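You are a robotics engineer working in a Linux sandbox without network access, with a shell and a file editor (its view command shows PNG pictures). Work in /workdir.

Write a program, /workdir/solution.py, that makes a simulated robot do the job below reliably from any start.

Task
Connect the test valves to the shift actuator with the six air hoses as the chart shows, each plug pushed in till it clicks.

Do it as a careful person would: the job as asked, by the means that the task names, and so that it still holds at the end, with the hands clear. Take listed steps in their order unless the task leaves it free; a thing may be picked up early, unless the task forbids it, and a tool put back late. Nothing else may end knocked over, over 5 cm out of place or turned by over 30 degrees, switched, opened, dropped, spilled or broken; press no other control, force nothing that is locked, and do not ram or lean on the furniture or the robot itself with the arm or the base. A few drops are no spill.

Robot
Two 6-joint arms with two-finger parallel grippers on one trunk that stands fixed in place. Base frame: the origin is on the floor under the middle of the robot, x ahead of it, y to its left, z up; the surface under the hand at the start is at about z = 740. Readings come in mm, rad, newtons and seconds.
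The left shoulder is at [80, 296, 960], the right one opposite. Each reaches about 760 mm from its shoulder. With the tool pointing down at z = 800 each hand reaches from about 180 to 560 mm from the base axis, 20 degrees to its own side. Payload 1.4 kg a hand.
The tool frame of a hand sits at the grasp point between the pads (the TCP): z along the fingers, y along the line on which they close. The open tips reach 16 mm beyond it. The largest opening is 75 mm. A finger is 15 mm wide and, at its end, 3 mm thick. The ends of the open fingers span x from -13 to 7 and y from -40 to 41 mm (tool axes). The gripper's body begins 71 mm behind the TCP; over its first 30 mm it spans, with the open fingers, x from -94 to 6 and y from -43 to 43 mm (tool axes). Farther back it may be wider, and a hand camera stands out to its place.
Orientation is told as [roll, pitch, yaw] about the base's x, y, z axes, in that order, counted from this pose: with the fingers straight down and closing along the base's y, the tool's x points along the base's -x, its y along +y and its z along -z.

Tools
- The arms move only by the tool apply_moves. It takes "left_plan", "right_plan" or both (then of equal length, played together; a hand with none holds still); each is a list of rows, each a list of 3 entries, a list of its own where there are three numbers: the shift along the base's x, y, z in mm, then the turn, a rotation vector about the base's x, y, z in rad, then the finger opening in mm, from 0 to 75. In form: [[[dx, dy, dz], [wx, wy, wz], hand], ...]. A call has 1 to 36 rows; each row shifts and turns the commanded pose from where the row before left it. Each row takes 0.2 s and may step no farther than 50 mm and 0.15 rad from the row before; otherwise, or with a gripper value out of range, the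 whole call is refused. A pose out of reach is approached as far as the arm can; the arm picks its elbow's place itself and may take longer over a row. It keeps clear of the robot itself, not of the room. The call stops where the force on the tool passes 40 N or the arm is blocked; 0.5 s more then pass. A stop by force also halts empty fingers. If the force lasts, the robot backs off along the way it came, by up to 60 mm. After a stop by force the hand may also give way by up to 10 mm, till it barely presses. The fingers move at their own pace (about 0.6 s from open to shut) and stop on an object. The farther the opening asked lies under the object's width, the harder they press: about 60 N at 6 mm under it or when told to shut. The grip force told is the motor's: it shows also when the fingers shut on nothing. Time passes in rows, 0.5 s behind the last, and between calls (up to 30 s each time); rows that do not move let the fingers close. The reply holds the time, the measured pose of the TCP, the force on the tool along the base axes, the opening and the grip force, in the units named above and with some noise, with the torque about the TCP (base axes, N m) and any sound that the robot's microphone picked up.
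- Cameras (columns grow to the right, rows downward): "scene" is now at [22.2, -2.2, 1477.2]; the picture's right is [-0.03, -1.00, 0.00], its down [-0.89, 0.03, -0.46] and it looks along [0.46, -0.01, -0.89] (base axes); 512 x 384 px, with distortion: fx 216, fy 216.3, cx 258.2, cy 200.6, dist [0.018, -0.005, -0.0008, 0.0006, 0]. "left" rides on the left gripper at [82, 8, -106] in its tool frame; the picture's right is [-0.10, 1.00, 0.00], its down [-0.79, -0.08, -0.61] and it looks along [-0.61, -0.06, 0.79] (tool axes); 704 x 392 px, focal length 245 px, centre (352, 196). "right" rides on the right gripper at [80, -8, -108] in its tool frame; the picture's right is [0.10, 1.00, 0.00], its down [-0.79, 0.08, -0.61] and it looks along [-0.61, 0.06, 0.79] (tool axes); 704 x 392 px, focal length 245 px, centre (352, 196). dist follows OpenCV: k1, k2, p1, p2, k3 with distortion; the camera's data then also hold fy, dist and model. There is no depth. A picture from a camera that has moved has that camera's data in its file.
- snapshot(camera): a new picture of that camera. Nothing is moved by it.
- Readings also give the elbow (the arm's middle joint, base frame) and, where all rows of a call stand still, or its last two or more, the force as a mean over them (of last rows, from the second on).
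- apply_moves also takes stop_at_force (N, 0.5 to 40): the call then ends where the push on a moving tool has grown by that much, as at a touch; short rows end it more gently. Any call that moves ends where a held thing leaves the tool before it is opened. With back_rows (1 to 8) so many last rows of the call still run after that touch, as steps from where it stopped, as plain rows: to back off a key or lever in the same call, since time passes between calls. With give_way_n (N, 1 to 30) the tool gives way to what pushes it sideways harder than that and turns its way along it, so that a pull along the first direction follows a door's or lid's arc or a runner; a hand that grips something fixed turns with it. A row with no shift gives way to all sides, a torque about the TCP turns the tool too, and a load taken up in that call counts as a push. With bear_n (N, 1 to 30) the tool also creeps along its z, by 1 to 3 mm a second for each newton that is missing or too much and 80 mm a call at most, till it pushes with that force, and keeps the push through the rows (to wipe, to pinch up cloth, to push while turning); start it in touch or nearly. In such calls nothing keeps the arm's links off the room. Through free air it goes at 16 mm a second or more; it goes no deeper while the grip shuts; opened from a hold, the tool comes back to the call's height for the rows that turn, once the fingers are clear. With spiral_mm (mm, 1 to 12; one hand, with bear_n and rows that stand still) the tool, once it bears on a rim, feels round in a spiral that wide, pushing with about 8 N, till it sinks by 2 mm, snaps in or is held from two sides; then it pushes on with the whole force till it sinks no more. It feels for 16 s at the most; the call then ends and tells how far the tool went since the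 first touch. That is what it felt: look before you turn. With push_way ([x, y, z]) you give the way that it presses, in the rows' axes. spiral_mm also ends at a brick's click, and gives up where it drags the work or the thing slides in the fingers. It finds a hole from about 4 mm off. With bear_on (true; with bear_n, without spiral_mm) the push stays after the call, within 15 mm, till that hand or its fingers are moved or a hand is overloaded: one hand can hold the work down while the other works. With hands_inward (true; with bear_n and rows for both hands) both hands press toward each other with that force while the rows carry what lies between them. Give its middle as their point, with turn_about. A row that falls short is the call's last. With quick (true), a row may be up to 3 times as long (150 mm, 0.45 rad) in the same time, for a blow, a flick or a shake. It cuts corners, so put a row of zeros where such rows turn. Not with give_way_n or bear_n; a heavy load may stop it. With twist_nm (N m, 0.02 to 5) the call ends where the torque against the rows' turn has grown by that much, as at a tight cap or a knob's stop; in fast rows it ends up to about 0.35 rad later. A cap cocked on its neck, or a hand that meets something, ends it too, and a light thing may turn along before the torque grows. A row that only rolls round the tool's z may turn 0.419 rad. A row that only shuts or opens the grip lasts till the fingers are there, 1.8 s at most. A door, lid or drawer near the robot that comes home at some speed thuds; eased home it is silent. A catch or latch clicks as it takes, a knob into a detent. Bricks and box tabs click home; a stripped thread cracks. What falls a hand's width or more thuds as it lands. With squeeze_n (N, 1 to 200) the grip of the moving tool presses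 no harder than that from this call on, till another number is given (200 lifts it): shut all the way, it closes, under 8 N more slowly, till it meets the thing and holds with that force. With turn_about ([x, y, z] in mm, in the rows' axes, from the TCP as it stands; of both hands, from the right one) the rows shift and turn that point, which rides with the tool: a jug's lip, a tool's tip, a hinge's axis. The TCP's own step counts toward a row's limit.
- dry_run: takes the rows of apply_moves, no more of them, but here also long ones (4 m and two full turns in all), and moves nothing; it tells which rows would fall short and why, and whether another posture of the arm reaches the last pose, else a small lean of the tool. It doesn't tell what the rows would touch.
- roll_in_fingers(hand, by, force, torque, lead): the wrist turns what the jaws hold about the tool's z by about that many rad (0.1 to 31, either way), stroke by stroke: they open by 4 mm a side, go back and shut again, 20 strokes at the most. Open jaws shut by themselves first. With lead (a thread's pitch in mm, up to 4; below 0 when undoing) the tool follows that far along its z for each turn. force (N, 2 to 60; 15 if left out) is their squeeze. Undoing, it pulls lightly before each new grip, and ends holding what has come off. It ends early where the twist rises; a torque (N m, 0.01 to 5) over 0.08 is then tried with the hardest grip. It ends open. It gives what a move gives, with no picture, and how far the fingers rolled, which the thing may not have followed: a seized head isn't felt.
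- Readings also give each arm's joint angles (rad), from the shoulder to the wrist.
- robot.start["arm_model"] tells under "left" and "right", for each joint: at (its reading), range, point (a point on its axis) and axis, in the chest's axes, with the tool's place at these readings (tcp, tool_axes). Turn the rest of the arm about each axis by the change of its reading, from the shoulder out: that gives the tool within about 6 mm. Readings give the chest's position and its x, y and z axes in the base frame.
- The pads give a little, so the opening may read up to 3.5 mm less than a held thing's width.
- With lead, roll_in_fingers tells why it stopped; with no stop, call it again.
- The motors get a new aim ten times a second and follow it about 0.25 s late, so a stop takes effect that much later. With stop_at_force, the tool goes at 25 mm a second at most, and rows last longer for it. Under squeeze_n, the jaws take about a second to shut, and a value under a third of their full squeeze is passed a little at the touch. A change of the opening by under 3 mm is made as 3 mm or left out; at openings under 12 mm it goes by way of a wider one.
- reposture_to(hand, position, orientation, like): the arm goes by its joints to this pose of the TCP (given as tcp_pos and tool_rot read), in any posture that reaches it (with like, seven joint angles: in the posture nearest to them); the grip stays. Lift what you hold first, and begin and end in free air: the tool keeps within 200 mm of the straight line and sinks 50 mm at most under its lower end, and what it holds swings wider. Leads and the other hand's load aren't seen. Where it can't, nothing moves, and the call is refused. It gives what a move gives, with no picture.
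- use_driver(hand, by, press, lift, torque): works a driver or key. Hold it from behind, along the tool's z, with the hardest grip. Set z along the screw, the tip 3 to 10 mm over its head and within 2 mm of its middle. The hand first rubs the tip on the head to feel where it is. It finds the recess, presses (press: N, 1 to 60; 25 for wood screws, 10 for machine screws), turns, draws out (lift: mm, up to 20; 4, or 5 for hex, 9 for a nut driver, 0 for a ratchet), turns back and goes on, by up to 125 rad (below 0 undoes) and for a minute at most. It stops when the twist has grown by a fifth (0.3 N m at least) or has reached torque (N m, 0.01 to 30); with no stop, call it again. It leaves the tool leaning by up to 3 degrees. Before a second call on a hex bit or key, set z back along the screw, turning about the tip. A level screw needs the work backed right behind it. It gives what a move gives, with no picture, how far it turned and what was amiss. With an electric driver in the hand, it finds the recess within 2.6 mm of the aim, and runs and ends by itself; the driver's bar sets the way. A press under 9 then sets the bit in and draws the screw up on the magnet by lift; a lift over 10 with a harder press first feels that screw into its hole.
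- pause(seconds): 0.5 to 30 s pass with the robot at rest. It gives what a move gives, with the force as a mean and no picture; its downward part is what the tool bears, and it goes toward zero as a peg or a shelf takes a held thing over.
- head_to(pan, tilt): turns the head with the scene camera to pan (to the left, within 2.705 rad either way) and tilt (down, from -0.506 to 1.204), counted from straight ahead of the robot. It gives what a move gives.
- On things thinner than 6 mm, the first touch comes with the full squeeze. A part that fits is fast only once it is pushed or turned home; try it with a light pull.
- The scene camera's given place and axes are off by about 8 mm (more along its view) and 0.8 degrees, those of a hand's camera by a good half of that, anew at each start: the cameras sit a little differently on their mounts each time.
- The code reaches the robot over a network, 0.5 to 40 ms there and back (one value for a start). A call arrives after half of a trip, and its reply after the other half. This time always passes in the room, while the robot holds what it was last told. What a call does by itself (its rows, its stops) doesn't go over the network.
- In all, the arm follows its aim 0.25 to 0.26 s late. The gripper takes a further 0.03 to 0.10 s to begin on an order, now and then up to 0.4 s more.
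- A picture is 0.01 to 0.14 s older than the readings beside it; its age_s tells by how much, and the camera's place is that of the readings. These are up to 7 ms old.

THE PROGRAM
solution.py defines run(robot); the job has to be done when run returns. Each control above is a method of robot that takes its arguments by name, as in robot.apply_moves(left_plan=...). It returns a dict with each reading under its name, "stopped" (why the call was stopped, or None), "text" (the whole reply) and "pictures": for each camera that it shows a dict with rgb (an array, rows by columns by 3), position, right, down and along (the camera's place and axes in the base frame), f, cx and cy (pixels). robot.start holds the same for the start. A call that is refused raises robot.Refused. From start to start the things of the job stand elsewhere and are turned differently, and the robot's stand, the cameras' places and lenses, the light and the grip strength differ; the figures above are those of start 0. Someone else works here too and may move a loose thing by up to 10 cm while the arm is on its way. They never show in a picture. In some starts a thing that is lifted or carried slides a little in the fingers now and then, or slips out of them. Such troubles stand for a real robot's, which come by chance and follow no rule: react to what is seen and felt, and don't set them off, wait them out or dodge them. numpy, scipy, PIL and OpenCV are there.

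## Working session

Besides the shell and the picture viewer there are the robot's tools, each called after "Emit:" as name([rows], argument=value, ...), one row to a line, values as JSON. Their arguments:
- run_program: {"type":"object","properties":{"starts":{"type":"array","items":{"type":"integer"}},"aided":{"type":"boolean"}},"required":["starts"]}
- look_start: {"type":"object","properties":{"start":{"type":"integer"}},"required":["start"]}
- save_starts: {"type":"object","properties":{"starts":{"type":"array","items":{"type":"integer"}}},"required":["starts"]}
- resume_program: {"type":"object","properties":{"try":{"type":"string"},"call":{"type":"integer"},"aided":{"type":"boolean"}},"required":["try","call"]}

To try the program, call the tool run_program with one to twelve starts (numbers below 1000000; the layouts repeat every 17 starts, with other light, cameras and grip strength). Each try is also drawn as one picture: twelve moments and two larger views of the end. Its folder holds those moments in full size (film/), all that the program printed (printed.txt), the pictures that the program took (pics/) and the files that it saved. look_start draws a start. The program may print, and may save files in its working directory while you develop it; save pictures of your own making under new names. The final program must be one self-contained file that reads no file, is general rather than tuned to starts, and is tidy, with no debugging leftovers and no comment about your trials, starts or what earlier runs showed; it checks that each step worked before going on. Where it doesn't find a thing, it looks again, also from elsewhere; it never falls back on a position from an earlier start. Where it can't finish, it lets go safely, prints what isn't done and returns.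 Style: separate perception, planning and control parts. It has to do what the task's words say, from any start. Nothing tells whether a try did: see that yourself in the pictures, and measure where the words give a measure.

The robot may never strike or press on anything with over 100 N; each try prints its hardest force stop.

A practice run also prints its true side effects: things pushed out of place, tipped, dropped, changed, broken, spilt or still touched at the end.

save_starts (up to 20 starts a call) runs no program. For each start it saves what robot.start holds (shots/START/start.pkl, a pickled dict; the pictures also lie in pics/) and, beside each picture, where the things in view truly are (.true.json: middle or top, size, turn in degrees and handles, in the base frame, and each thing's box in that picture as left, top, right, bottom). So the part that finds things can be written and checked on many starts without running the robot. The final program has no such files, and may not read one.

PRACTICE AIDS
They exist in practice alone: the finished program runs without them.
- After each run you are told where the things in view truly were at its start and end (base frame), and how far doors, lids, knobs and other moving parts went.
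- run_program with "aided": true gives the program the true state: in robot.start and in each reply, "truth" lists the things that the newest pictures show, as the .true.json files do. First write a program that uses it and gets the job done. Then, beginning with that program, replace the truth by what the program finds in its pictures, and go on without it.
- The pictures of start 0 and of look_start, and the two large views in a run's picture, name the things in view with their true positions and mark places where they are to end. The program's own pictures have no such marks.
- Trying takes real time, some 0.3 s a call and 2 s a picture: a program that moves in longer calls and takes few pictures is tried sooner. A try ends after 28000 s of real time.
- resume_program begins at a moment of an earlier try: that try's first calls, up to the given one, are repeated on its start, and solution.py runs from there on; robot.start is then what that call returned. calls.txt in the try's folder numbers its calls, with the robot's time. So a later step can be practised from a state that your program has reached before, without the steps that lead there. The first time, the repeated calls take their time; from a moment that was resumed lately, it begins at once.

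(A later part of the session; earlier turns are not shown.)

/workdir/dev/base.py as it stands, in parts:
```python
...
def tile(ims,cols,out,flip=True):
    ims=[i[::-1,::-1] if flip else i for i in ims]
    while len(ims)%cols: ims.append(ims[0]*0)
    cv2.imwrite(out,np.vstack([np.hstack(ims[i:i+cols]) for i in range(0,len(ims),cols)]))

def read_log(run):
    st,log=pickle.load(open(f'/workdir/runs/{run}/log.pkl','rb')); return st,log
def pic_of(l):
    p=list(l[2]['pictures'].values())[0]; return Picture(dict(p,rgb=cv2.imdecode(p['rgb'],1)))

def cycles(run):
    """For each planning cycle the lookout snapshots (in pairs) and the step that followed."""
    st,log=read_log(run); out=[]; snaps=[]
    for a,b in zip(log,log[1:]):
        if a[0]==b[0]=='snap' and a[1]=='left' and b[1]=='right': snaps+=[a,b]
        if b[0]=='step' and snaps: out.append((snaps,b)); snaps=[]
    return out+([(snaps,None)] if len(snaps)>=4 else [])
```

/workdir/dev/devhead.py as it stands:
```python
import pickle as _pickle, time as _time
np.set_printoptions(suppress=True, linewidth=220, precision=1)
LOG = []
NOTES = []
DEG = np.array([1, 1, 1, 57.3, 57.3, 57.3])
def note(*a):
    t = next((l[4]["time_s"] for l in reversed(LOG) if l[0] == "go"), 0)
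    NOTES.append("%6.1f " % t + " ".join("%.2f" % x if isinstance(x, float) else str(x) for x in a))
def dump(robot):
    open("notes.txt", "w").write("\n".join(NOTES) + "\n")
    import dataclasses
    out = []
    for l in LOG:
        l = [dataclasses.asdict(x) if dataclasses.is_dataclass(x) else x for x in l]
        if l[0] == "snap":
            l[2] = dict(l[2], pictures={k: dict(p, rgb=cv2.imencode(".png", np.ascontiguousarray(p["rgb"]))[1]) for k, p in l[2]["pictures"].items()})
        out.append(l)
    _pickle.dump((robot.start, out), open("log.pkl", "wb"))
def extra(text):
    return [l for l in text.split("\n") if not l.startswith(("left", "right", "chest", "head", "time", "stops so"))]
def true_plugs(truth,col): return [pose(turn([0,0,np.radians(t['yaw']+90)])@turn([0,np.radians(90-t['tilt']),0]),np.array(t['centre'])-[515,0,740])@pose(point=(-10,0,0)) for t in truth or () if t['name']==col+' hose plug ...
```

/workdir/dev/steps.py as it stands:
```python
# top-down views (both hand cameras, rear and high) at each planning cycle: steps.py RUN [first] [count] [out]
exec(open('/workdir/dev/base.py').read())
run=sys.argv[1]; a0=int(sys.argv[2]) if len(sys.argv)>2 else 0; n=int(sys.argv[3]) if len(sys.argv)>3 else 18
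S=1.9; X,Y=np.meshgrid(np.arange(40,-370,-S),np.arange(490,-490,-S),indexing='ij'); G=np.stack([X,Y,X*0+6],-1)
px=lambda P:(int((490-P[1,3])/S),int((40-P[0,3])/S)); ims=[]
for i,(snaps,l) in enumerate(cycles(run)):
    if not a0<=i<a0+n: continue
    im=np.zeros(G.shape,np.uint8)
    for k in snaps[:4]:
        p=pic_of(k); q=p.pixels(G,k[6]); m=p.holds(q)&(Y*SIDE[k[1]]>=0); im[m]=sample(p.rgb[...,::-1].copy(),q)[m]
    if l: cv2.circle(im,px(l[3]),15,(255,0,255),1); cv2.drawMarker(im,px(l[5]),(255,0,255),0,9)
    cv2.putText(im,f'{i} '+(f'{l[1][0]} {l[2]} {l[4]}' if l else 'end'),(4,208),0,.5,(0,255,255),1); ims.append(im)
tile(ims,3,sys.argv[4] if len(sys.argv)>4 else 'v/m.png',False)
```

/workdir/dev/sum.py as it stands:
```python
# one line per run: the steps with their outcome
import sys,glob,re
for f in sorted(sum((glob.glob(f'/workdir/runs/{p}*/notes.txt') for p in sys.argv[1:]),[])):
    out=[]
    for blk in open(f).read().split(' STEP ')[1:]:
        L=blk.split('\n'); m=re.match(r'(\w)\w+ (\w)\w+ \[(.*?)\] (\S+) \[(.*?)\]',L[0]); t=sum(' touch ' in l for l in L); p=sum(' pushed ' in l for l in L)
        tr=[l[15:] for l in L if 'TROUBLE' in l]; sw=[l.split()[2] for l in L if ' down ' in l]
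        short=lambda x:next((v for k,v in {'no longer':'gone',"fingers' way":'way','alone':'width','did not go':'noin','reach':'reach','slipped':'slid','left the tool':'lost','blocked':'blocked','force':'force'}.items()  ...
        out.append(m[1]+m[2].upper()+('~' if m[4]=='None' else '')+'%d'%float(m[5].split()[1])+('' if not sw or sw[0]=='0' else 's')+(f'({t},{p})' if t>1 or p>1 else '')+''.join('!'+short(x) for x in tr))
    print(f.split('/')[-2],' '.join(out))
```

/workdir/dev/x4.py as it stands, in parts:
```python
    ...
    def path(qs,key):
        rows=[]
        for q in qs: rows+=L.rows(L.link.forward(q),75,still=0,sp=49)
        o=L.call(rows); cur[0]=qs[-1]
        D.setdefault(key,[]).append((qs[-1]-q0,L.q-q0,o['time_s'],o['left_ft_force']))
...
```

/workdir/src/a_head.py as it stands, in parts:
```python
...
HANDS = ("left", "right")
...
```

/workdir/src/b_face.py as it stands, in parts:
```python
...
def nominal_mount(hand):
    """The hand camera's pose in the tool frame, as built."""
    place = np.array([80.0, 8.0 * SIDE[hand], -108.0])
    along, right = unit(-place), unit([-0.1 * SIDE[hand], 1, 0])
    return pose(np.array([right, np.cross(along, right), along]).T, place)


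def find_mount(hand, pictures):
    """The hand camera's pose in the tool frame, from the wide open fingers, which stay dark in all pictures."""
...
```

Emit:
run_program(starts=[20,22,23,25,31,32,33,29], aided=true)

```text
start 20: the program ran to its end; ended at 1183 s after 614 calls; force stops 1, the hardest at 40 N; side effects: none; picture: runs/032_start20/film.png
truly, at the start (base frame, mm): blue air hose middle [293.0, 80.0, 744.0]; blue hose plug middle [410.0, 144.0, 748.0], turned -84.0 degrees; blue hose plug middle [425.0, 64.0, 748.0], turned -81.0 degrees; green air hose middle [281.0, -95.0, 743.0]; green hose plug middle [380.0, -5.0, 748.0], turned -65.0 degrees; green hose plug middle [414.0, -78.0, 748.0], turned -65.0 degrees; red air hose middle [352.0, 379.0, 743.0]; red hose plug middle [485.0, 391.0, 748.0], turned -102.0 degrees; red hose plug middle [468.0, 312.0, 748.0], turned -102.0 degrees; yellow air hose middle [250.0, -207.0, 743.0]; yellow hose plug middle [367.0, -142.0, 748.0], turned -78.0 degrees; yellow hose plug middle [383.0, -220.0, 748.0], turned -78.0 degrees; white air hose middle [303.0, 155.0, 743.0]; white hose plug middle [435.0, 180.0, 748.0], turned -98.0 degrees; white hose plug middle [423.0, 102.0, 748.0], turned -89.0 degrees; orange air hose middle [346.0, -361.0, 743.0]
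truly, at the end (base frame, mm): blue air hose middle [412.0, 93.0, 760.0]; blue hose plug middle [508.0, 250.0, 780.0], turned -89.0 degrees; blue hose plug middle [508.0, -51.0, 780.0], turned -90.0 degrees; green air hose middle [424.0, 42.0, 760.0]; green hose plug middle [508.0, 210.0, 780.0], turned -89.0 degrees; green hose plug middle [508.0, -131.0, 780.0], turned -91.0 degrees; red air hose middle [381.0, 262.0, 751.0]; red hose plug middle [486.0, 391.0, 748.0], turned -66.0 degrees; red hose plug middle [508.0, 170.0, 780.0], turned -90.0 degrees; yellow air hose middle [423.0, -37.0, 762.0]; yellow hose plug middle [508.0, 130.0, 780.0], turned -90.0 degrees; yellow hose plug middle [508.0, -211.0, 780.0], turned -90.0 degrees; white air hose middle [423.0, -79.0, 761.0]; white hose plug middle [508.0, 90.0, 780.0], turned -89.0 degrees; white hose plug middle [508.0, -249.0, 780.0], turned -90.0 degrees; orange air hose middle [346.0, -361.0, 743.0]
Not seen to be connected: valve 6, SPLIT B, GEAR B

start 22: the program ran to its end; ended at 750 s after 465 calls; force stops 0; side effects: none; picture: runs/032_start22/film.png
truly, at the start (base frame, mm): blue air hose middle [285.0, 169.0, 744.0]; blue hose plug middle [410.0, 215.0, 748.0], turned -87.0 degrees; blue hose plug middle [414.0, 137.0, 748.0], turned -91.0 degrees; green air hose middle [321.0, -81.0, 743.0]; green hose plug middle [446.0, -33.0, 748.0], turned -86.0 degrees; green hose plug middle [451.0, -113.0, 748.0], turned -86.0 degrees; red air hose middle [361.0, 373.0, 743.0]; red hose plug middle [494.0, 358.0, 748.0], turned -114.0 degrees; red hose plug middle [461.0, 285.0, 748.0], turned -114.0 degrees; yellow air hose middle [301.0, -200.0, 743.0]; yellow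 hose plug middle [427.0, -155.0, 748.0], turned -87.0 degrees; yellow hose plug middle [431.0, -235.0, 748.0], turned -87.0 degrees; white air hose middle [287.0, 75.0, 744.0]; white hose plug middle [420.0, 88.0, 748.0], turned -99.0 degrees; white hose plug middle [404.0, 9.0, 748.0], turned -101.0 degrees; orange air hose middle [308.0, -355.0, 743.0]
truly, at the end (base frame, mm): blue air hose middle [410.0, 100.0, 757.0]; blue hose plug middle [508.0, 250.0, 780.0], turned -90.0 degrees; blue hose plug middle [508.0, -51.0, 780.0], turned -90.0 degrees; green air hose middle [424.0, 38.0, 759.0]; green hose plug middle [508.0, 210.0, 780.0], turned -89.0 degrees; green hose plug middle [508.0, -131.0, 780.0], turned -91.0 degrees; red air hose middle [408.0, 43.0, 771.0]; red hose plug middle [508.0, -89.0, 780.0], turned -90.0 degrees; red hose plug middle [508.0, 170.0, 780.0], turned -90.0 degrees; yellow air hose middle [425.0, -46.0, 759.0]; yellow hose plug middle [508.0, 130.0, 780.0], turned -89.0 degrees; yellow hose plug middle [508.0, -211.0, 780.0], turned -90.0 degrees; white air hose middle [427.0, -72.0, 762.0]; white hose plug middle [508.0, 90.0, 780.0], turned -90.0 degrees; white hose plug middle [508.0, -249.0, 780.0], turned -90.0 degrees; orange air hose middle [406.0, -63.0, 772.0]
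All six hoses are connected.

start 23: the program ran to its end; ended at 703 s after 426 calls; force stops 0; side effects: none; picture: runs/032_start23/film.png
truly, at the start (base frame, mm): blue air hose middle [276.0, 212.0, 743.0]; blue hose plug middle [407.0, 235.0, 748.0], turned -98.0 degrees; blue hose plug middle [397.0, 155.0, 748.0], turned -98.0 degrees; green air hose middle [253.0, 57.0, 743.0]; green hose plug middle [386.0, 65.0, 748.0], turned -104.0 degrees; green hose plug middle [367.0, -12.0, 748.0], turned -104.0 degrees; red air hose middle [327.0, 399.0, 743.0]; red hose plug middle [461.0, 401.0, 748.0], turned -107.0 degrees; red hose plug middle [438.0, 324.0, 748.0], turned -107.0 degrees; yellow air hose middle [341.0, -66.0, 743.0]; yellow hose plug middle [474.0, -55.0, 748.0], turned -103.0 degrees; yellow hose plug middle [457.0, -133.0, 748.0], turned -103.0 degrees; white air hose middle [343.0, 96.0, 744.0]; white hose plug middle [468.0, 143.0, 748.0], turned -90.0 degrees; white hose plug middle [468.0, 63.0, 748.0], turned -90.0 degrees; orange air hose middle [335.0, -256.0, 743.0]
truly, at the end (base frame, mm): blue air hose middle [409.0, 100.0, 758.0]; blue hose plug middle [508.0, 250.0, 780.0], turned -90.0 degrees; blue hose plug middle [508.0, -51.0, 780.0], turned -90.0 degrees; green air hose middle [423.0, 38.0, 762.0]; green hose plug middle [508.0, 210.0, 780.0], turned -90.0 degrees; green hose plug middle [508.0, -131.0, 780.0], turned -90.0 degrees; red air hose middle [413.0, 45.0, 768.0]; red hose plug middle [508.0, -89.0, 780.0], turned -90.0 degrees; red hose plug middle [508.0, 170.0, 780.0], turned -90.0 degrees; yellow air hose middle [423.0, -42.0, 769.0]; yellow hose plug middle [508.0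, 130.0, 780.0], turned -89.0 degrees; yellow hose plug middle [508.0, -211.0, 780.0], turned -90.0 degrees; white air hose middle [422.0, -80.0, 763.0]; white hose plug middle [508.0, 90.0, 780.0], turned -89.0 degrees; white hose plug middle [508.0, -249.0, 780.0], turned -90.0 degrees; orange air hose middle [417.0, -67.0, 763.0]
All six hoses are connected.

start 25: the program ran to its end; ended at 984 s after 567 calls; force stops 0; side effects: none; picture: runs/032_start25/film.png
truly, at the start (base frame, mm): blue air hose middle [345.0, 252.0, 743.0]; blue hose plug middle [465.0, 311.0, 748.0], turned -80.0 degrees; blue hose plug middle [477.0, 232.0, 748.0], turned -81.0 degrees; green air hose middle [252.0, 17.0, 743.0]; green hose plug middle [383.0, 39.0, 748.0], turned -98.0 degrees; green hose plug middle [372.0, -40.0, 748.0], turned -98.0 degrees; red air hose middle [419.0, 354.0, 743.0]; red hose plug middle [538.0, 414.0, 748.0], turned -81.0 degrees; red hose plug middle [551.0, 335.0, 748.0], turned -81.0 degrees; yellow air hose middle [355.0, -137.0, 744.0]; yellow hose plug middle [475.0, -69.0, 748.0], turned -106.0 degrees; yellow hose plug middle [453.0, -146.0, 748.0], turned -106.0 degrees; white air hose middle [293.0, 127.0, 743.0]; white hose plug middle [412.0, 187.0, 748.0], turned -81.0 degrees; white hose plug middle [424.0, 108.0, 748.0], turned -81.0 degrees; orange air hose middle [270.0, -274.0, 743.0]
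truly, at the end (base frame, mm): blue air hose middle [418.0, 97.0, 769.0]; blue hose plug middle [508.0, -51.0, 780.0], turned -90.0 degrees; blue hose plug middle [508.0, 250.0, 780.0], turned -90.0 degrees; green air hose middle [425.0, 39.0, 757.0]; green hose plug middle [508.0, 210.0, 780.0], turned -90.0 degrees; green hose plug middle [508.0, -131.0, 780.0], turned -90.0 degrees; red air hose middle [404.0, 47.0, 767.0]; red hose plug middle [508.0, -89.0, 780.0], turned -90.0 degrees; red hose plug middle [508.0, 170.0, 780.0], turned -90.0 degrees; yellow air hose middle [425.0, -47.0, 762.0]; yellow hose plug middle [508.0, 130.0, 780.0], turned -90.0 degrees; yellow hose plug middle [508.0, -211.0, 780.0], turned -91.0 degrees; white air hose middle [427.0, -80.0, 768.0]; white hose plug middle [508.0, -249.0, 780.0], turned -91.0 degrees; white hose plug middle [508.0, 90.0, 780.0], turned -90.0 degrees; orange air hose middle [406.0, -67.0, 772.0]
All six hoses are connected.

start 31: the program ran to its end; ended at 889 s after 517 calls; force stops 0; side effects: none; picture: runs/032_start31/film.png
truly, at the start (base frame, mm): blue air hose middle [281.0, 196.0, 743.0]; blue hose plug middle [408.0, 238.0, 748.0], turned -89.0 degrees; blue hose plug middle [409.0, 158.0, 748.0], turned -89.0 degrees; green air hose middle [249.0, 21.0, 744.0]; green hose plug middle [370.0, 69.0, 748.0], turned -87.0 degrees; green hose plug middle [381.0, -10.0, 748.0], turned -86.0 degrees; red air hose middle [363.0, 377.0, 743.0]; red hose plug middle [495.0, 395.0, 748.0], turned -99.0 degrees; red hose plug middle [482.0, 316.0, 748.0], turned -99.0 degrees; yellow air hose middle [321.0, -51.0, 743.0]; yellow hose plug middle [454.0, -54.0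, 748.0], turned -109.0 degrees; yellow hose plug middle [429.0, -130.0, 748.0], turned -109.0 degrees; white air hose middle [334.0, 54.0, 743.0]; white hose plug middle [456.0, 108.0, 748.0], turned -84.0 degrees; white hose plug middle [465.0, 28.0, 748.0], turned -84.0 degrees; orange air hose middle [380.0, -399.0, 743.0]
truly, at the end (base frame, mm): blue air hose middle [409.0, 99.0, 758.0]; blue hose plug middle [508.0, 250.0, 780.0], turned -90.0 degrees; blue hose plug middle [508.0, -51.0, 780.0], turned -90.0 degrees; green air hose middle [440.0, 31.0, 764.0]; green hose plug middle [508.0, 210.0, 780.0], turned 139.0 degrees; green hose plug middle [508.0, -131.0, 780.0], turned -90.0 degrees; red air hose middle [416.0, 45.0, 768.0]; red hose plug middle [508.0, -89.0, 780.0], turned -90.0 degrees; red hose plug middle [508.0, 170.0, 780.0], turned -90.0 degrees; yellow air hose middle [422.0, -42.0, 771.0]; yellow hose plug middle [508.0, 130.0, 780.0], turned -90.0 degrees; yellow hose plug middle [508.0, -211.0, 780.0], turned -90.0 degrees; white air hose middle [427.0, -77.0, 765.0]; white hose plug middle [508.0, -249.0, 780.0], turned -90.0 degrees; white hose plug middle [508.0, 90.0, 780.0], turned -89.0 degrees; orange air hose middle [402.0, -66.0, 773.0]
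All six hoses are connected.

start 32: the program ran to its end; ended at 1404 s after 770 calls; force stops 0; side effects: air white hose b is still touched; air white hose is still touched; picture: runs/032_start32/film.png
truly, at the start (base frame, mm): blue air hose middle [306.0, 64.0, 745.0]; blue hose plug middle [416.0, 146.0, 748.0], turned -70.0 degrees; blue hose plug middle [436.0, 62.0, 748.0], turned -71.0 degrees; green air hose middle [280.0, -21.0, 745.0]; green hose plug middle [413.0, -24.0, 748.0], turned -105.0 degrees; green hose plug middle [388.0, -100.0, 748.0], turned -112.0 degrees; red air hose middle [462.0, 453.0, 743.0]; red hose plug middle [589.0, 409.0, 748.0], turned -127.0 degrees; red hose plug middle [541.0, 345.0, 748.0], turned -127.0 degrees; yellow air hose middle [335.0, -89.0, 743.0]; yellow hose plug middle [469.0, -81.0, 748.0], turned -104.0 degrees; yellow hose plug middle [449.0, -158.0, 748.0], turned -104.0 degrees; white air hose middle [320.0, 65.0, 745.0]; white hose plug middle [453.0, 103.0, 748.0], turned -90.0 degrees; white hose plug middle [441.0, 19.0, 748.0], turned -94.0 degrees; orange air hose middle [343.0, -298.0, 743.0]
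truly, at the end (base frame, mm): blue air hose middle [443.0, 114.0, 799.0]; blue hose plug middle [508.0, 250.0, 780.0], turned -89.0 degrees; blue hose plug middle [507.0, -51.0, 780.0], turned -92.0 degrees; green air hose middle [448.0, 58.0, 808.0]; green hose plug middle [507.0, 209.0, 781.0], turned 71.0 degrees; green hose plug middle [507.0, -130.0, 780.0], turned -93.0 degrees; red air hose middle [438.0, 291.0, 755.0]; red hose plug middle [587.0, 407.0, 748.0], turned -60.0 degrees; red hose plug middle [508.0, 170.0, 780.0], turned -90.0 degrees; yellow air hose middle [406.0, -104.0, 764.0]; yellow hose plug middle [463.0, -105.0, 757.0], turned 177.0 degrees; yellow hose plug middle [508.0, -211.0, 780.0], turned -90.0 degrees; white air hose middle [395.0, 184.0, 874.0]; white hose plug middle [508.0, 90.0, 780.0], turned -91.0 degrees; white hose plug middle [326.0, 250.0, 998.0], turned -146.0 degrees; orange air hose middle [343.0, -298.0, 743.0]
Not seen to be connected: valve 4, valve 6, SPLIT B, GEAR B, RANGE B

start 33: the program ran to its end; ended at 1067 s after 569 calls; force stops 0; side effects: none; picture: runs/032_start33/film.png
truly, at the start (base frame, mm): blue air hose middle [277.0, 190.0, 743.0]; blue hose plug middle [407.0, 221.0, 748.0], turned -94.0 degrees; blue hose plug middle [401.0, 141.0, 748.0], turned -94.0 degrees; green air hose middle [344.0, 19.0, 743.0]; green hose plug middle [468.0, 66.0, 748.0], turned -87.0 degrees; green hose plug middle [473.0, -14.0, 748.0], turned -87.0 degrees; red air hose middle [327.0, 367.0, 743.0]; red hose plug middle [456.0, 400.0, 748.0], turned -93.0 degrees; red hose plug middle [452.0, 320.0, 748.0], turned -93.0 degrees; yellow air hose middle [282.0, -91.0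, 743.0]; yellow hose plug middle [414.0, -67.0, 748.0], turned -97.0 degrees; yellow hose plug middle [404.0, -146.0, 748.0], turned -97.0 degrees; white air hose middle [276.0, 69.0, 744.0]; white hose plug middle [409.0, 80.0, 748.0], turned -103.0 degrees; white hose plug middle [391.0, 2.0, 748.0], turned -103.0 degrees; orange air hose middle [254.0, -278.0, 743.0]
truly, at the end (base frame, mm): blue air hose middle [365.0, 252.0, 750.0]; blue hose plug middle [508.0, 249.0, 780.0], turned -88.0 degrees; blue hose plug middle [462.0, 270.0, 749.0], turned -76.0 degrees; green air hose middle [337.0, 107.0, 751.0]; green hose plug middle [508.0, 210.0, 780.0], turned -90.0 degrees; green hose plug middle [359.0, -44.0, 748.0], turned -110.0 degrees; red air hose middle [327.0, 367.0, 743.0]; red hose plug middle [456.0, 400.0, 748.0], turned -93.0 degrees; red hose plug middle [452.0, 320.0, 748.0], turned -93.0 degrees; yellow air hose middle [282.0, -91.0, 743.0]; yellow hose plug middle [414.0, -67.0, 748.0], turned -97.0 degrees; yellow hose plug middle [404.0, -146.0, 748.0], turned -97.0 degrees; white air hose middle [343.0, 81.0, 752.0]; white hose plug middle [379.0, 195.0, 748.0], turned -55.0 degrees; white hose plug middle [508.0, 90.0, 780.0], turned -90.0 degrees; orange air hose middle [254.0, -278.0, 743.0]
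Not seen to be connected: valve 3, valve 4, valve 6, SPLIT A, SPLIT B, GEAR A, GEAR B, RANGE A, RANGE B

start 29: the program ran to its end; ended at 623 s after 399 calls; force stops 0; side effects: none; picture: runs/032_start29/film.png
truly, at the start (base frame, mm): blue air hose middle [295.0, 188.0, 744.0]; blue hose plug middle [425.0, 218.0, 748.0], turned -92.0 degrees; blue hose plug middle [419.0, 137.0, 748.0], turned -96.0 degrees; green air hose middle [255.0, -78.0, 743.0]; green hose plug middle [369.0, -5.0, 748.0], turned -70.0 degrees; green hose plug middle [387.0, -82.0, 748.0], turned -75.0 degrees; red air hose middle [377.0, 281.0, 743.0]; red hose plug middle [459.0, 386.0, 748.0], turned -55.0 degrees; red hose plug middle [505.0, 321.0, 748.0], turned -55.0 degrees; yellow air hose middle [259.0, -209.0, 743.0]; yellow hose plug middle [388.0, -167.0, 748.0], turned -87.0 degrees; yellow hose plug middle [384.0, -245.0, 748.0], turned -93.0 degrees; white air hose middle [319.0, 44.0, 743.0]; white hose plug middle [441.0, 83.0, 748.0], turned -84.0 degrees; white hose plug middle [450.0, 4.0, 748.0], turned -84.0 degrees; orange air hose middle [332.0, -305.0, 743.0]
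truly, at the end (base frame, mm): blue air hose middle [409.0, 100.0, 758.0]; blue hose plug middle [508.0, 250.0, 780.0], turned -90.0 degrees; blue hose plug middle [508.0, -51.0, 780.0], turned -90.0 degrees; green air hose middle [425.0, 38.0, 760.0]; green hose plug middle [508.0, 210.0, 780.0], turned -90.0 degrees; green hose plug middle [508.0, -131.0, 780.0], turned -90.0 degrees; red air hose middle [420.0, 49.0, 765.0]; red hose plug middle [508.0, -89.0, 780.0], turned -90.0 degrees; red hose plug middle [508.0, 170.0, 780.0], turned -90.0 degrees; yellow air hose middle [421.0, -40.0, 768.0]; yellow hose plug middle [508.0, 130.0, 780.0], turned -90.0 degrees; yellow hose plug middle [508.0, -211.0, 780.0], turned -90.0 degrees; white air hose middle [423.0, -79.0, 759.0]; white hose plug middle [508.0, 90.0, 780.0], turned -90.0 degrees; white hose plug middle [508.0, -249.0, 780.0], turned -90.0 degrees; orange air hose middle [405.0, -63.0, 772.0]
All six hoses are connected.
```

```bash
cd /workdir; python dev/sum.py 032; grep -h "stuck\|hidden\|PULL\| hose " runs/032_*/notes.txt | cut -c1-160 | head -70
```

```text
032_start20 lB250(2,1) rG-131 lB~230 rG~-110 rY-211 lW~-60 lW90 lB-51 lG210 lR170 rY~0 rW-249 lY130!reach lY130!reach lY130!reach rY~0!reach lY130!reach lY130!reach rY~0!reach lY130!reach lY130!reach lY130!reach rY~0s!reach lY130s!way rY~0s!width rY~0!force rY~3 lY130(2,1)
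032_start22 rG-131 lW~10 lB250(2,1) rY-211(2,1) lW90 lG210 rW~-120 lB~235 rW~-120 lY130 rW-249(2,1) rB-51 lR170 lR-89 rO-169 rO50
032_start23 lW90 lB~130 rO-169(2,1) rY-211 lB250(2,1) rY~-410 rG-131(2,1) rW-249 lG210 lB-51 lR170 lR-89 rO50 rY130(2,2)
032_start25 lB250 rY~10 lW90(2,1) rO~-250 rY~-90 rO-169 lY130 rO~-290 rO~-330 rO~-410 rG~-30s rY-211 rG-131(2,1) rW-249(2,1) lG210 lB-51 lR170(2,1) lR-89 rO50
032_start29 lB250 rG-131 lW90 rW-249 lB~10 lG210(2,1) rB-51 lR170 lR-89 rY-211(2,1) lY130 rO-169 rO50
032_start31 lW90 lG~50 rY-211 rY~-350 rG-131 lB250 lW~50 lW~110 rW-249(2,1) lG~170 lG~120 lG~170 lB-51 lG210(2,1) lR170 lR-89 rY130 rO-169 rO50
032_start32 lW90 lB250(2,1) rY-211 rG-131(2,1) lB~130 rY~-170 lB~170 lG~130 lG~30 lW~-71!width lB~170 lB-51(1,3) lG~-79 lR170 lW~30 rW~-120 rG~-90!gone rG~-110!width lG~-116 rW~-180 lW~290 rG~50 lG210(2,1) rY~-170!way lW~-180!way lW~410s lW~-180!blocked lR-89!way
032_start33 lB250 rY-211!width rW-249!width rY-211!width rW-249!width rW~-290!width lB~270 rW~-290!width rW~-309!width rW-249!width rW-249!width rW~-277!width rW-249!width rW-249!width rW~-277!width rW-249!width rW-249!width lW~239 rY~-110!width rG~-70!width rG~-70!width lW~-93 lG210 rW~0!width rW~0!width lW~37 lW90 lG~-57
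 640.0 stuck yellow Place(x=-112.0, y=-48.0, heading=np.float64(-2.14), seated=False)  0
 716.6 stuck yellow Place(x=-109.0, y=-43.0, heading=np.float64(-2.15), seated=False)  0
 795.1 stuck yellow Place(x=-110.0, y=-45.0, heading=np.float64(-2.14), seated=False)  0
 917.4 stuck yellow Place(x=-104.0, y=-48.0, heading=np.float64(-2.33), seated=False)  0
1090.4 stuck yellow Place(x=-82.0, y=-48.0, heading=np.float64(0.86), seated=False)  8
1090.4 STEP right yellow [-82.3 -47.8] None [-231.     3.8] (0.0, 0.0, False) PULL [-148.4 -114. ]
1103.1 hose 2.30 -1.14 [-0.1 -1.3  2.7]
 282.0 stuck blue Place(x=-25.0, y=102.0, heading=np.float64(-0.02), seated=False) boxed 0
 325.5 stuck blue Place(x=-25.0, y=102.0, heading=np.float64(-0.07), seated=False) boxed 0
 364.7 stuck blue Place(x=-25.0, y=102.0, heading=np.float64(-0.03), seated=False) boxed 3
 364.7 STEP left blue [-25.3 102.3] None [-243.1  235.9] (0.0, 0.0, False) PULL [-189.1  119.4]
 375.9 hose 2.20 -0.04 [0.6 0.5 5.1]
 350.3 stuck white Place(x=-15.0, y=24.0, heading=np.float64(-0.94), seated=False) boxed 8
 383.2 stuck white Place(x=-19.0, y=72.0, heading=np.float64(-0.73), seated=False) boxed 9
 435.7 stuck white Place(x=-25.0, y=75.0, heading=np.float64(-0.38), seated=False) boxed 9
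 469.9 stuck white Place(x=-24.0, y=74.0, heading=np.float64(-0.12), seated=False) boxed 9
 469.9 STEP left white [-23.8  73.8] None [-159.5  -71.7] (0.0, 0.0, False) PULL [-99.9 110.4]
 485.7 hose 0.00 3.53 [-1.2  0.6  5.1]
 485.7 TROUBLE the fingers did not close on the hose alone
 498.3 stuck white Place(x=-25.0, y=72.0, heading=np.float64(-0.07), seated=False) boxed 9
 548.1 stuck white Place(x=-19.0, y=76.0, heading=np.float64(-0.68), seated=False) boxed 0
 614.8 stuck green Place(x=-33.0, y=-71.0, heading=np.float64(-0.37), seated=False) boxed 4
 614.8 stuck white Place(x=-18.0, y=-45.0, heading=np.float64(0.83), seated=False) boxed 4
 614.8 STEP left green [-32.7 -71.4] None [-244.9  -79.9] (0.0, 0.0, True) PULL [-157.7   13.9]
 635.8 hose 1.80 1.23 [-1.7  0.2  3.9]
 869.5 stuck green Place(x=-78.0, y=-57.0, heading=np.float64(-0.25), seated=False)  4
 869.5 STEP left green [-78.  -57.1] None [-257.3 -116.2] (0.0, 0.0, True) PULL [-207.1  -26.5]
 890.0 hose 1.80 1.61 [-1.8  1.3  2.6]
1366.5 stuck yellow Place(x=-47.0, y=-112.0, heading=np.float64(-1.67), seated=False) boxed 0
 221.3 stuck yellow Place(x=-120.0, y=-146.0, heading=np.float64(-0.06), seated=False)  9
 253.8 stuck yellow Place(x=-120.0, y=-145.0, heading=np.float64(-0.13), seated=False)  9
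 253.8 stuck white Place(x=-133.0, y=3.0, heading=np.float64(-0.21), seated=False)  18
 307.9 stuck yellow Place(x=-120.0, y=-145.0, heading=np.float64(-0.13), seated=False)  9
 307.9 stuck white Place(x=-133.0, y=3.0, heading=np.float64(-0.22), seated=False)  18
 341.5 stuck yellow Place(x=-120.0, y=-145.0, heading=np.float64(-0.14), seated=False)  9
 341.5 stuck white Place(x=-133.0, y=3.0, heading=np.float64(-0.2), seated=False)  18
 402.2 stuck yellow Place(x=-120.0, y=-147.0, heading=np.float64(-0.04), seated=False)  9
 402.2 stuck white Place(x=-115.0, y=81.0, heading=np.float64(-0.21), seated=False)  19
 402.2 stuck white Place(x=-133.0, y=4.0, heading=np.float64(-0.21), seated=False)  28
 402.2 STEP right white [-132.9    3.5] None [-186.9 -309. ] (0.0, 0.0, False) PULL [-201.    18.3]
 418.7 hose 0.00 -0.94 [-1.4 -0.2  1.1]
 418.7 TROUBLE the fingers did not close on the hose alone
 431.3 stuck yellow Place(x=-120.0, y=-145.0, heading=np.float64(-0.12), seated=False)  9
 431.3 stuck white Place(x=-115.0, y=81.0, heading=np.float64(-0.22), seated=False)  19
 463.4 stuck yellow Place(x=-120.0, y=-144.0, heading=np.float64(-0.13), seated=False)  9
 463.4 stuck white Place(x=-114.0, y=81.0, heading=np.float64(-0.21), seated=False)  19
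 494.3 stuck yellow Place(x=-120.0, y=-145.0, heading=np.float64(-0.13), seated=False)  9
 494.3 stuck white Place(x=-115.0, y=81.0, heading=np.float64(-0.23), seated=False)  19
 494.3 stuck white Place(x=-133.0, y=3.0, heading=np.float64(-0.24), seated=False)  28
 494.3 STEP right white [-132.9    3.5] None [-181.5 -277.4] (0.0, 0.0, False) PULL [-169.9    9.7]
 510.9 hose 0.00 -1.06 [-0.7 -1.   1.3]
 510.9 TROUBLE the fingers did not close on the hose alone
 523.8 stuck yellow Place(x=-120.0, y=-145.0, heading=np.float64(-0.14), seated=False)  9
 523.8 stuck white Place(x=-115.0, y=82.0, heading=np.float64(-0.22), seated=False)  19
 555.0 stuck yellow Place(x=-120.0, y=-145.0, heading=np.float64(-0.14), seated=False)  9
 555.0 stuck white Place(x=-115.0, y=81.0, heading=np.float64(-0.21), seated=False)  19
 585.6 stuck yellow Place(x=-120.0, y=-145.0, heading=np.float64(-0.13), seated=False)  9
 585.6 stuck white Place(x=-115.0, y=81.0, heading=np.float64(-0.23), seated=False)  19
 585.6 stuck white Place(x=-133.0, y=3.0, heading=np.float64(-0.21), seated=False)  28
 585.6 STEP right white [-132.7    3.5] None [-181.5 -277.4] (0.0, 0.0, False) PULL [-170.    10.3]
 602.2 hose 0.00 -2.48 [-1.  -0.4  1. ]
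 602.2 TROUBLE the fingers did not close on the hose alone
 615.1 stuck yellow Place(x=-120.0, y=-145.0, heading=np.float64(-0.11), seated=False)  9
 615.1 stuck white Place(x=-114.0, y=81.0, heading=np.float64(-0.22), seated=False)  19
 645.8 stuck yellow Place(x=-120.0, y=-146.0, heading=np.float64(-0.04), seated=False)  9
 645.8 stuck white Place(x=-115.0, y=82.0, heading=np.float64(-0.22), seated=False)  19
 676.5 stuck yellow Place(x=-120.0, y=-145.0, heading=np.float64(-0.12), seated=False)  9
 676.5 stuck white Place(x=-115.0, y=81.0, heading=np.float64(-0.22), seated=False)  19
 676.5 stuck white Place(x=-133.0, y=3.0, heading=np.float64(-0.21), seated=False)  28
 676.5 STEP left white [-114.6   81.4] None [-211.5  239.7] (0.0, 0.0, False) PULL [-182.5   97.5]
```

```bash
cd /workdir && sed -n 1,200p runs/032_start33/notes.txt | grep -v "loose\| white \| chart" | cut -c1-230 | head -62
```

```text
   0.0 rig 0.62 520.00 -11.00 0.01
   6.4 rig 0.83 518.00 -5.00 0.01
  14.3 look 9 (29, array([ 0.2, -5.5, -2.1, -2.1, -1.8,  0.9]))
  17.5 look 12 (33, array([-1.8, -2.2, -0.8, -0.2,  0.1, -0.4]))
  20.6 look 15 (27, array([3.6, 2.2, 0.1, 0.7, 0.5, 0. ]))
  20.6 look 16 (26, array([-0.1,  0. , -0.2, -0. , -0.1,  0.1]))
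  26.1 look 21 (28, array([ -3.1, -10.6,   0.9,  -0.1,  -3.3,   1.1]))
  29.4 look 24 (30, array([-0.8,  1.4, -0.4,  0.5,  0.5,  0.4]))
  32.3 look 27 (27, array([-0.3, -1.1, -2.8, -1.2, -0.2, -0.1]))
  32.3 look 28 (27, array([-0.1,  0.4, -0.1,  0.1, -0. , -0.1]))
  39.9 look 33 None
  47.5 look 41 None
  55.3 look 46 None
  63.1 look 51 None
  70.9 look 56 None
  78.5 look 66 (24, array([ 1. ,  0.1,  1. , -0. , -0.7,  0.2]))
  78.5 look 67 (22, array([-7.9, -1.4,  3.3,  0.2,  0.8, -0.1]))
  82.4 look 72 (24, array([-1.6, -0.6,  0.5, -0.3,  0.1, -0.4]))
  82.4 look 73 (23, array([-1.5,  1.9, -0.8,  0.3, -0.1,  0.2]))
  82.4 plan 9.85 Bl250 Yr-211 Yl~-410 Wr-249 Wl~-70 Gl~150 Wl90 Gr-131 Br-51 Gl210 Yl130 Ol-169 Or50 Rr170 Rl-89 | g<w0.5
  82.4 STEP left blue [-116.4  222.9] 250.00 [-17. 250.] (0.55, 0, False) 
 103.4 look 77 (26, array([ 1.9,  0.8, -0.3,  0.1,  0.2,  0.3]))
 103.4 hover 0.89 cover None [] 0.00 [-0.4 -1.3  0.2  0.   0.6  1.8] [ 1.2 -0.  -0.2  0.   0.7 -0.3]
 106.3 look 80 (25, array([ 0. , -0.9, -0.2,  0.1, -0. , -0.3]))
 106.3 near 0.91 [ 0.   0.  -0.  -0.   0.  -0.1] [ 1.2 -0.  -0.2  0.   0.7 -0.4] tool [-2.9 -2.5 -1.  -0.2  0.3 -0.6]
 108.5 down 0 [-0.8 -1.3 -0.2  0.2  0.2 -0.2]
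 109.8 width 14.80
 112.6 look 86 (14, array([-1.1, -0.5,  0.9,  0. ,  0.2,  0.2]))
 112.6 held 0.93 tip [-18.7 250.8  48.6] axis [ 0.4 -0.2] grip [-8.2  0.8 12.1] [-0.7  0.6 -0.1  0.1  1.2  0.4] F [-3.3  0.4  0.9] 14.60 0 free [-0.9 -0.9]
 114.9 approach [-1.6 -0.1 -0.3] [ 0.7 -1.9  2.8  3.4 -0.3 -0.6]
 114.9 look 89 (14, array([-0.1,  0. , -0.1,  0. , -0. ,  0. ]))
 114.9 held 0.99 tip [ -2.2 250.2  42.1] axis [-0.2  0.3] grip [-8.6  0.8 12.1] [-0.2  0.3  0.3 -0.   1.7 -0.2] F [-4.5 -0.1  1.6] 14.60 0 free [-0.1 -0.5]
 116.6 touch (0, 0) [-0.  -1.2  0.1] [  2.2 250.6  38.3]
 118.0 look 92 (13, array([-2.9, -0.4, -0. , -0. ,  0.4, -0.1]))
 118.0 held 0.99 tip [  7.9 250.2  39.5] axis [-0.2 -1. ] grip [-8.7  0.8 12. ] [-0.1  0.3  0.   0.2  1.  -0.2] F [-12.9   0.5   1. ] 14.60 0 free [ 0.  -0.1]
 120.0 pushed 0.00 [-0.6 -0.7  0.5] 1
 127.7 look 101 (20, array([ 2.3,  1. ,  0.3,  0.2, -0.8,  0.3]))
 127.7 look 102 (22, array([-1.2, -0.8,  0.3, -0.5, -0.2, -0.4]))
 131.6 look 107 (23, array([-0.1, -0.4, -0.6, -0.4,  0.1, -0.4]))
 131.6 look 108 (22, array([ 0. ,  0.4, -1.9,  0.4, -0.1,  0.4]))
 131.6 plan 8.71 Yr-211 Yl~-410 Wr-249 Wl~-170 Gr-131 Br-51 Gl210 Rr170 Rl-89 Wl90 Yl130 Ol-169 Or50 | g<w0.5
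 131.6 STEP right yellow [-119.5 -146.8] -211.00 [ -17. -211.] (0.55, 0, False) 
 143.3 look 112 (23, array([ 1.5, -0.5, -1.4, -0.3, -0.5, -0.3]))
 143.3 hover 0.83 cover None [] 0.00 [-1.6  1.7  0.3  0.   0.4 -3.6] [-0.2 -0.3 -0.4  0.   0.3  0.2]
 146.2 look 115 (23, array([ 3.4, -0.3, -1.7,  0.1, -0.5,  0.4]))
 146.2 near 1.00 [-0.   0.  -0.5  0.   0.1 -0.4] [-0.2 -0.2 -0.9  0.   0.4 -0.2] tool [ 3.3  2.4  0.7  0.5 -0.5  0.7]
 148.4 down 0 [ 0.9 -0.3 -0.5  0.1  0.1 -0.1]
 149.7 width 0.00
 149.7 TROUBLE the fingers did not close on the plug alone
 157.7 look 126 (19, array([ 0.8,  0.8, -0.2,  0.3, -0.3,  0.3]))
 157.7 look 127 (19, array([-4.2, -0.9,  0.9,  0. ,  0.5, -0. ]))
 161.5 look 132 (25, array([-0.3, -0.5,  0.3, -0.2,  0.3, -0.4]))
 161.5 look 133 (24, array([-0.7,  1.2, -0.3,  0.3, -0. , -0.1]))
 161.5 plan 8.50 Wr-249 Wl~-270 Yr-211 Yl~-170 Gr-131 Br-51 Gl210 Rr170 Rl-89 Yl130 Wl90 Ol-169 Or50 | g<w0.5
 174.3 look 139 (26, array([ 1.1, -0.4,  0.1, -0.8,  0.2, -0.3]))
 174.3 hover 0.93 cover None [] 0.00 [-1.4  0.8  0.6  0.   0.2 -0.1] [-0.3 -0.1  0.4  0.1  0.3  0. ]
 177.1 look 142 (25, array([ 2.6, -0.9,  0.4,  0.1, -0.1,  0.4]))
 177.1 near 0.88 [-0.1 -0.3 -0.3  0.   0.1 -0.2] [-0.3 -0.4  0.1  0.1  0.4 -0.2] tool [-1.6 -2.  -3.7  0.4  1.4  0.3]
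 179.3 down 0 [ 0.7 -0.2 -0.6  0.2  0.5  0.3]
 180.6 width 0.00
 180.6 TROUBLE the fingers did not close on the plug alone
 189.3 look 153 (20, array([ 0.7,  0.5, -0.3, -0. , -0.1,  0.3]))
```

```bash
cd /workdir && cat dev/pp.py; python - <<'EOF'
exec(open('/workdir/dev/base.py').read())
st,log=read_log('032_start33')
for l in log[115:124]:
    if l[0]=='go':
        r=l[4]; print(r['time_s'],r['right_gripper_width'],r['right_finger_force'],r['right_tcp_pos'],r['right_ft_force'],extra(r['text']))
ims=[]
S=[l for l in log if l[0]=='snap' and l[1]=='right']
for l in S[:4]: ims.append(pic_of(l).rgb[90:230,220:484,::-1])
for i in (111,114): ims.append(pic_of(log[i]).rgb[90:230,220:484,::-1])
print(S[4][7][:3,3], log[114][7][:3,3], [l for l in log if l[0]=='snap' and l[1]=='left'][5][7][:3,3])
tile([cv2.resize(i,None,fx=2,fy=2) for i in ims],3,'v/m.png',False)
print(find_mount('right',[pic_of(l) for l in S[:3]]))
EOF
```

```text
# pictures of a run by time: pp.py RUN t0 t1 ... (nearest snapshot to each time), crop in env C=x0,y0,x1,y1,zoom
import sys,glob,os,cv2,numpy as np
run=sys.argv[1]; d=f'/workdir/runs/{run}'
S=[l.split() for l in open(d+'/calls.txt') if 'snapshot' in l]
P=sorted((f for f in glob.glob(d+'/pics/*.png') if not os.path.basename(f).startswith('000')),key=lambda f:int(os.path.basename(f).split('_')[0]))
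x0,y0,x1,y1,z=map(float,os.environ.get('C','152,0,552,260,1.3').split(',')); ims=[]
for t in sys.argv[2:]:
    i=int(np.argmin([abs(float(s[1])-float(t)) for s in S])); im=cv2.imread(P[i])[int(y0):int(y1),int(x0):int(x1)][::-1,::-1]
    im=cv2.resize(im,None,fx=z,fy=z,interpolation=cv2.INTER_CUBIC); cv2.putText(im,S[i][1]+' '+os.path.basename(P[i])[:-4],(4,16),0,.5,(0,255,255),1); ims.append(im)
n=int(os.environ.get('N',3))
while len(ims)%n: ims.append(ims[0]*0)
cv2.imwrite('/workdir/v/m.png',np.vstack([np.hstack(ims[i:i+n]) for i in range(0,len(ims),n)]))
148.4 24.9 0.1 [379.0, -140.9, 772.5] [-2.7, -1.6, 1.0] []
149.7 0.0 42.9 [380.1, -140.7, 772.1] [-3.5, -1.1, 1.3] []
151.0 28.0 0.1 [380.4, -140.8, 772.2] [-2.5, -0.9, 1.1] []
153.0 28.0 0.0 [380.0, -142.2, 832.8] [-0.3, 0.4, -2.7] []
155.9 28.0 0.1 [275.7, -234.4, 1023.0] [-3.5, -0.1, -3.1] []
157.7 28.0 0.0 [275.7, -234.4, 1023.2] [-3.0, 0.0, -3.4] []
[  79.1   -7.5 -128.9] [  79.6   -7.5 -127.5] [  79.9    6.  -105.5]
[[   0.1   -0.8   -0.6   79. ]
 [   1.     0.1    0.1   -7.2]
 [   0.    -0.6    0.8 -130.4]
 [   0.     0.     0.     1. ]]
```

View /workdir/v/m.png

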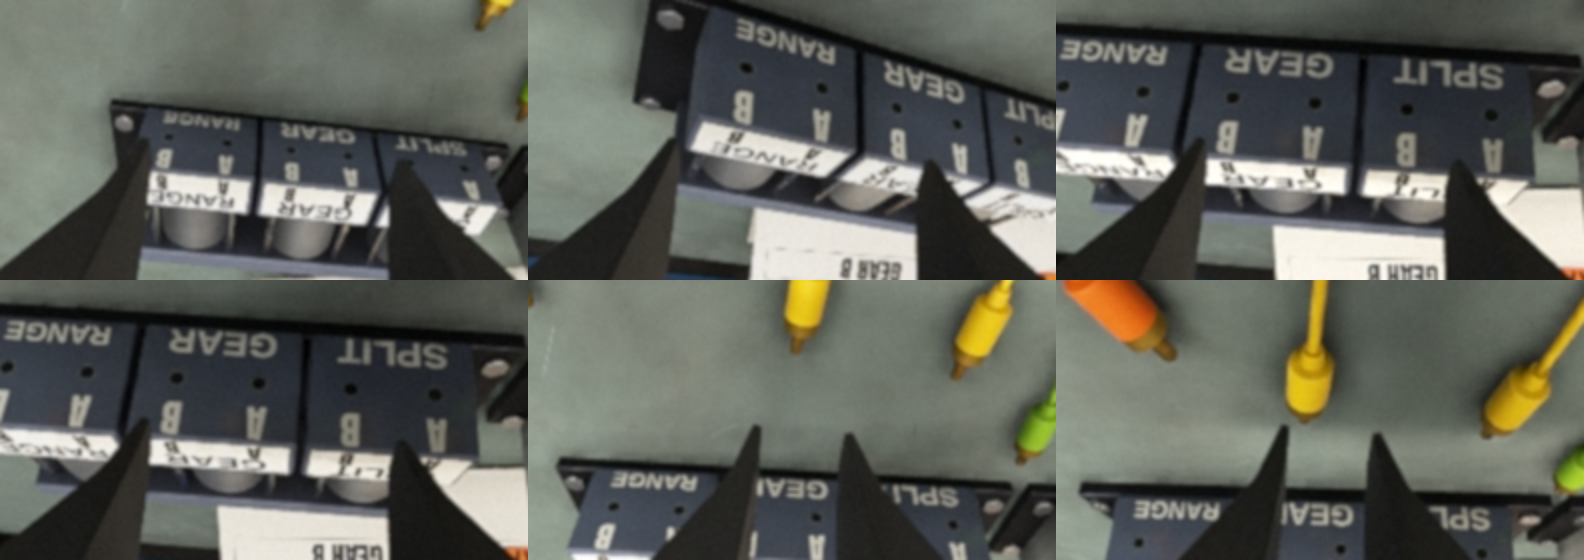

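```bash
cd /workdir && cat > dev/t67.py <<'EOF'
exec(open('/workdir/dev/base.py').read())
for d in sorted(glob.glob('runs/030*')+glob.glob('runs/032*')):
    run=os.path.basename(d); st,log=read_log(run); C=cycles(run); out=[]
    for k,h in enumerate(HANDS):
        S=[pic_of(l) for l in log[:60] if l[0]=='snap' and l[1]==h][:3]; R=pic_of(C[0][0][k]); n=nominal_mount(h)[:3,3]
        out+=[None if m is None else m[:3,3]-n for m in (find_mount(h,S),find_mount(h,S+[R]),find_mount(h,[R]))]
    print(run,*out)
EOF
python dev/t67.py; python dev/steps.py 032_start20 8 9
```

```text
030_start13 [-7.7 -1.7  7.4] [-7.6 -1.6  7.7] [-7.7 -1.6  7.8] [-3.1  0.7 -0.5] [-3.3  0.5  0.3] [-3.2  0.5  0.3]
030_start14 [ 5.6 -2.7  4.5] [ 5.4 -2.7  4.8] [ 5.1 -2.7  5.1] [-5.5 -2.4  6.9] [-5.7 -2.4  7.4] [-5.7 -2.5  7.4]
030_start15 [ 3.3 -4.3  0.4] [ 3.3 -4.3  0.4] [ 3.2 -4.2  0.3] [ 3.3  4.7 -1.4] [ 3.2  4.7 -1.5] [ 3.1  4.7 -1.4]
030_start16 [ 3.7 -2.2  4.2] [ 3.7 -2.2  4.2] [ 3.7 -2.2  4.2] [ 1.1 -0.9 14.7] [ 0.8 -0.9 14.6] [ 0.4 -1.1 14.8]
030_start3 [ 4.1  5.2 -4.3] [ 4.1  5.2 -3.9] None [-1.2  0.4  3.5] [-1.3  0.4  3.4] [-1.1  0.4  3.2]
030_start8 [3.9 0.9 3.7] [3.8 0.9 4. ] [4.  0.8 3.9] [ 6.5 -2.   3.6] [ 6.5 -2.   3.6] [ 6.5 -2.   3.4]
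032_start20 [ 3.  -2.8 -0.8] [ 3.2 -2.7 -0.9] [ 3.4 -2.9 -1.7] [-0.6  5.7  0.5] [-0.6  5.7  0.4] [-0.6  5.7  0.4]
032_start22 [ 4.3 -4.6 -1.9] [ 4.3 -4.6 -1.9] [ 4.3 -4.6 -2. ] [ 4.8 -0.4 -1.1] [ 4.7 -0.4 -1.2] [ 4.5 -0.3 -1.3]
032_start23 [-0.6  4.9  7.5] [-0.6  4.9  7.5] [-0.6  5.   7.3] [-6.   1.6  9.7] [-5.7  1.7  9.6] [-5.7  1.7  9.5]
032_start25 [-4.2 -3.8  7.2] [-4.1 -3.8  7.1] [-4.1 -3.9  6.9] None [-2.4 -4.9 -1.3] [-2.6 -4.9 -1. ]
032_start29 [-3.6 -1.4 -3.7] [-3.6 -1.4 -3.7] [-3.7 -1.4 -3.9] [ 2.4 -0.4  1.6] [ 2.4 -0.4  1.5] [ 2.4 -0.4  1.3]
032_start31 [ 4.1 -4.7  0.7] [ 4.1 -4.7  0.7] [ 3.9 -4.7  0.8] [ 3.7 -1.1  0.9] [ 3.7 -1.1  0.9] [ 3.8 -1.2  0.5]
032_start32 [ 6.4 -0.5 -1.2] [ 6.5 -0.5 -1.2] [ 6.5 -0.6 -1.7] [ 7.1  0.3 -8.3] [ 7.2  0.3 -7.8] [ 7.1  0.3 -7.7]
032_start33 [ 0.1 -1.9  2.5] [ 0.1 -1.9  2.5] [-0.1 -1.9  2.6] [ -1.    0.8 -22.4] [ 1.7 -2.5 -4. ] [ 1.7 -2.5 -4.1]
```

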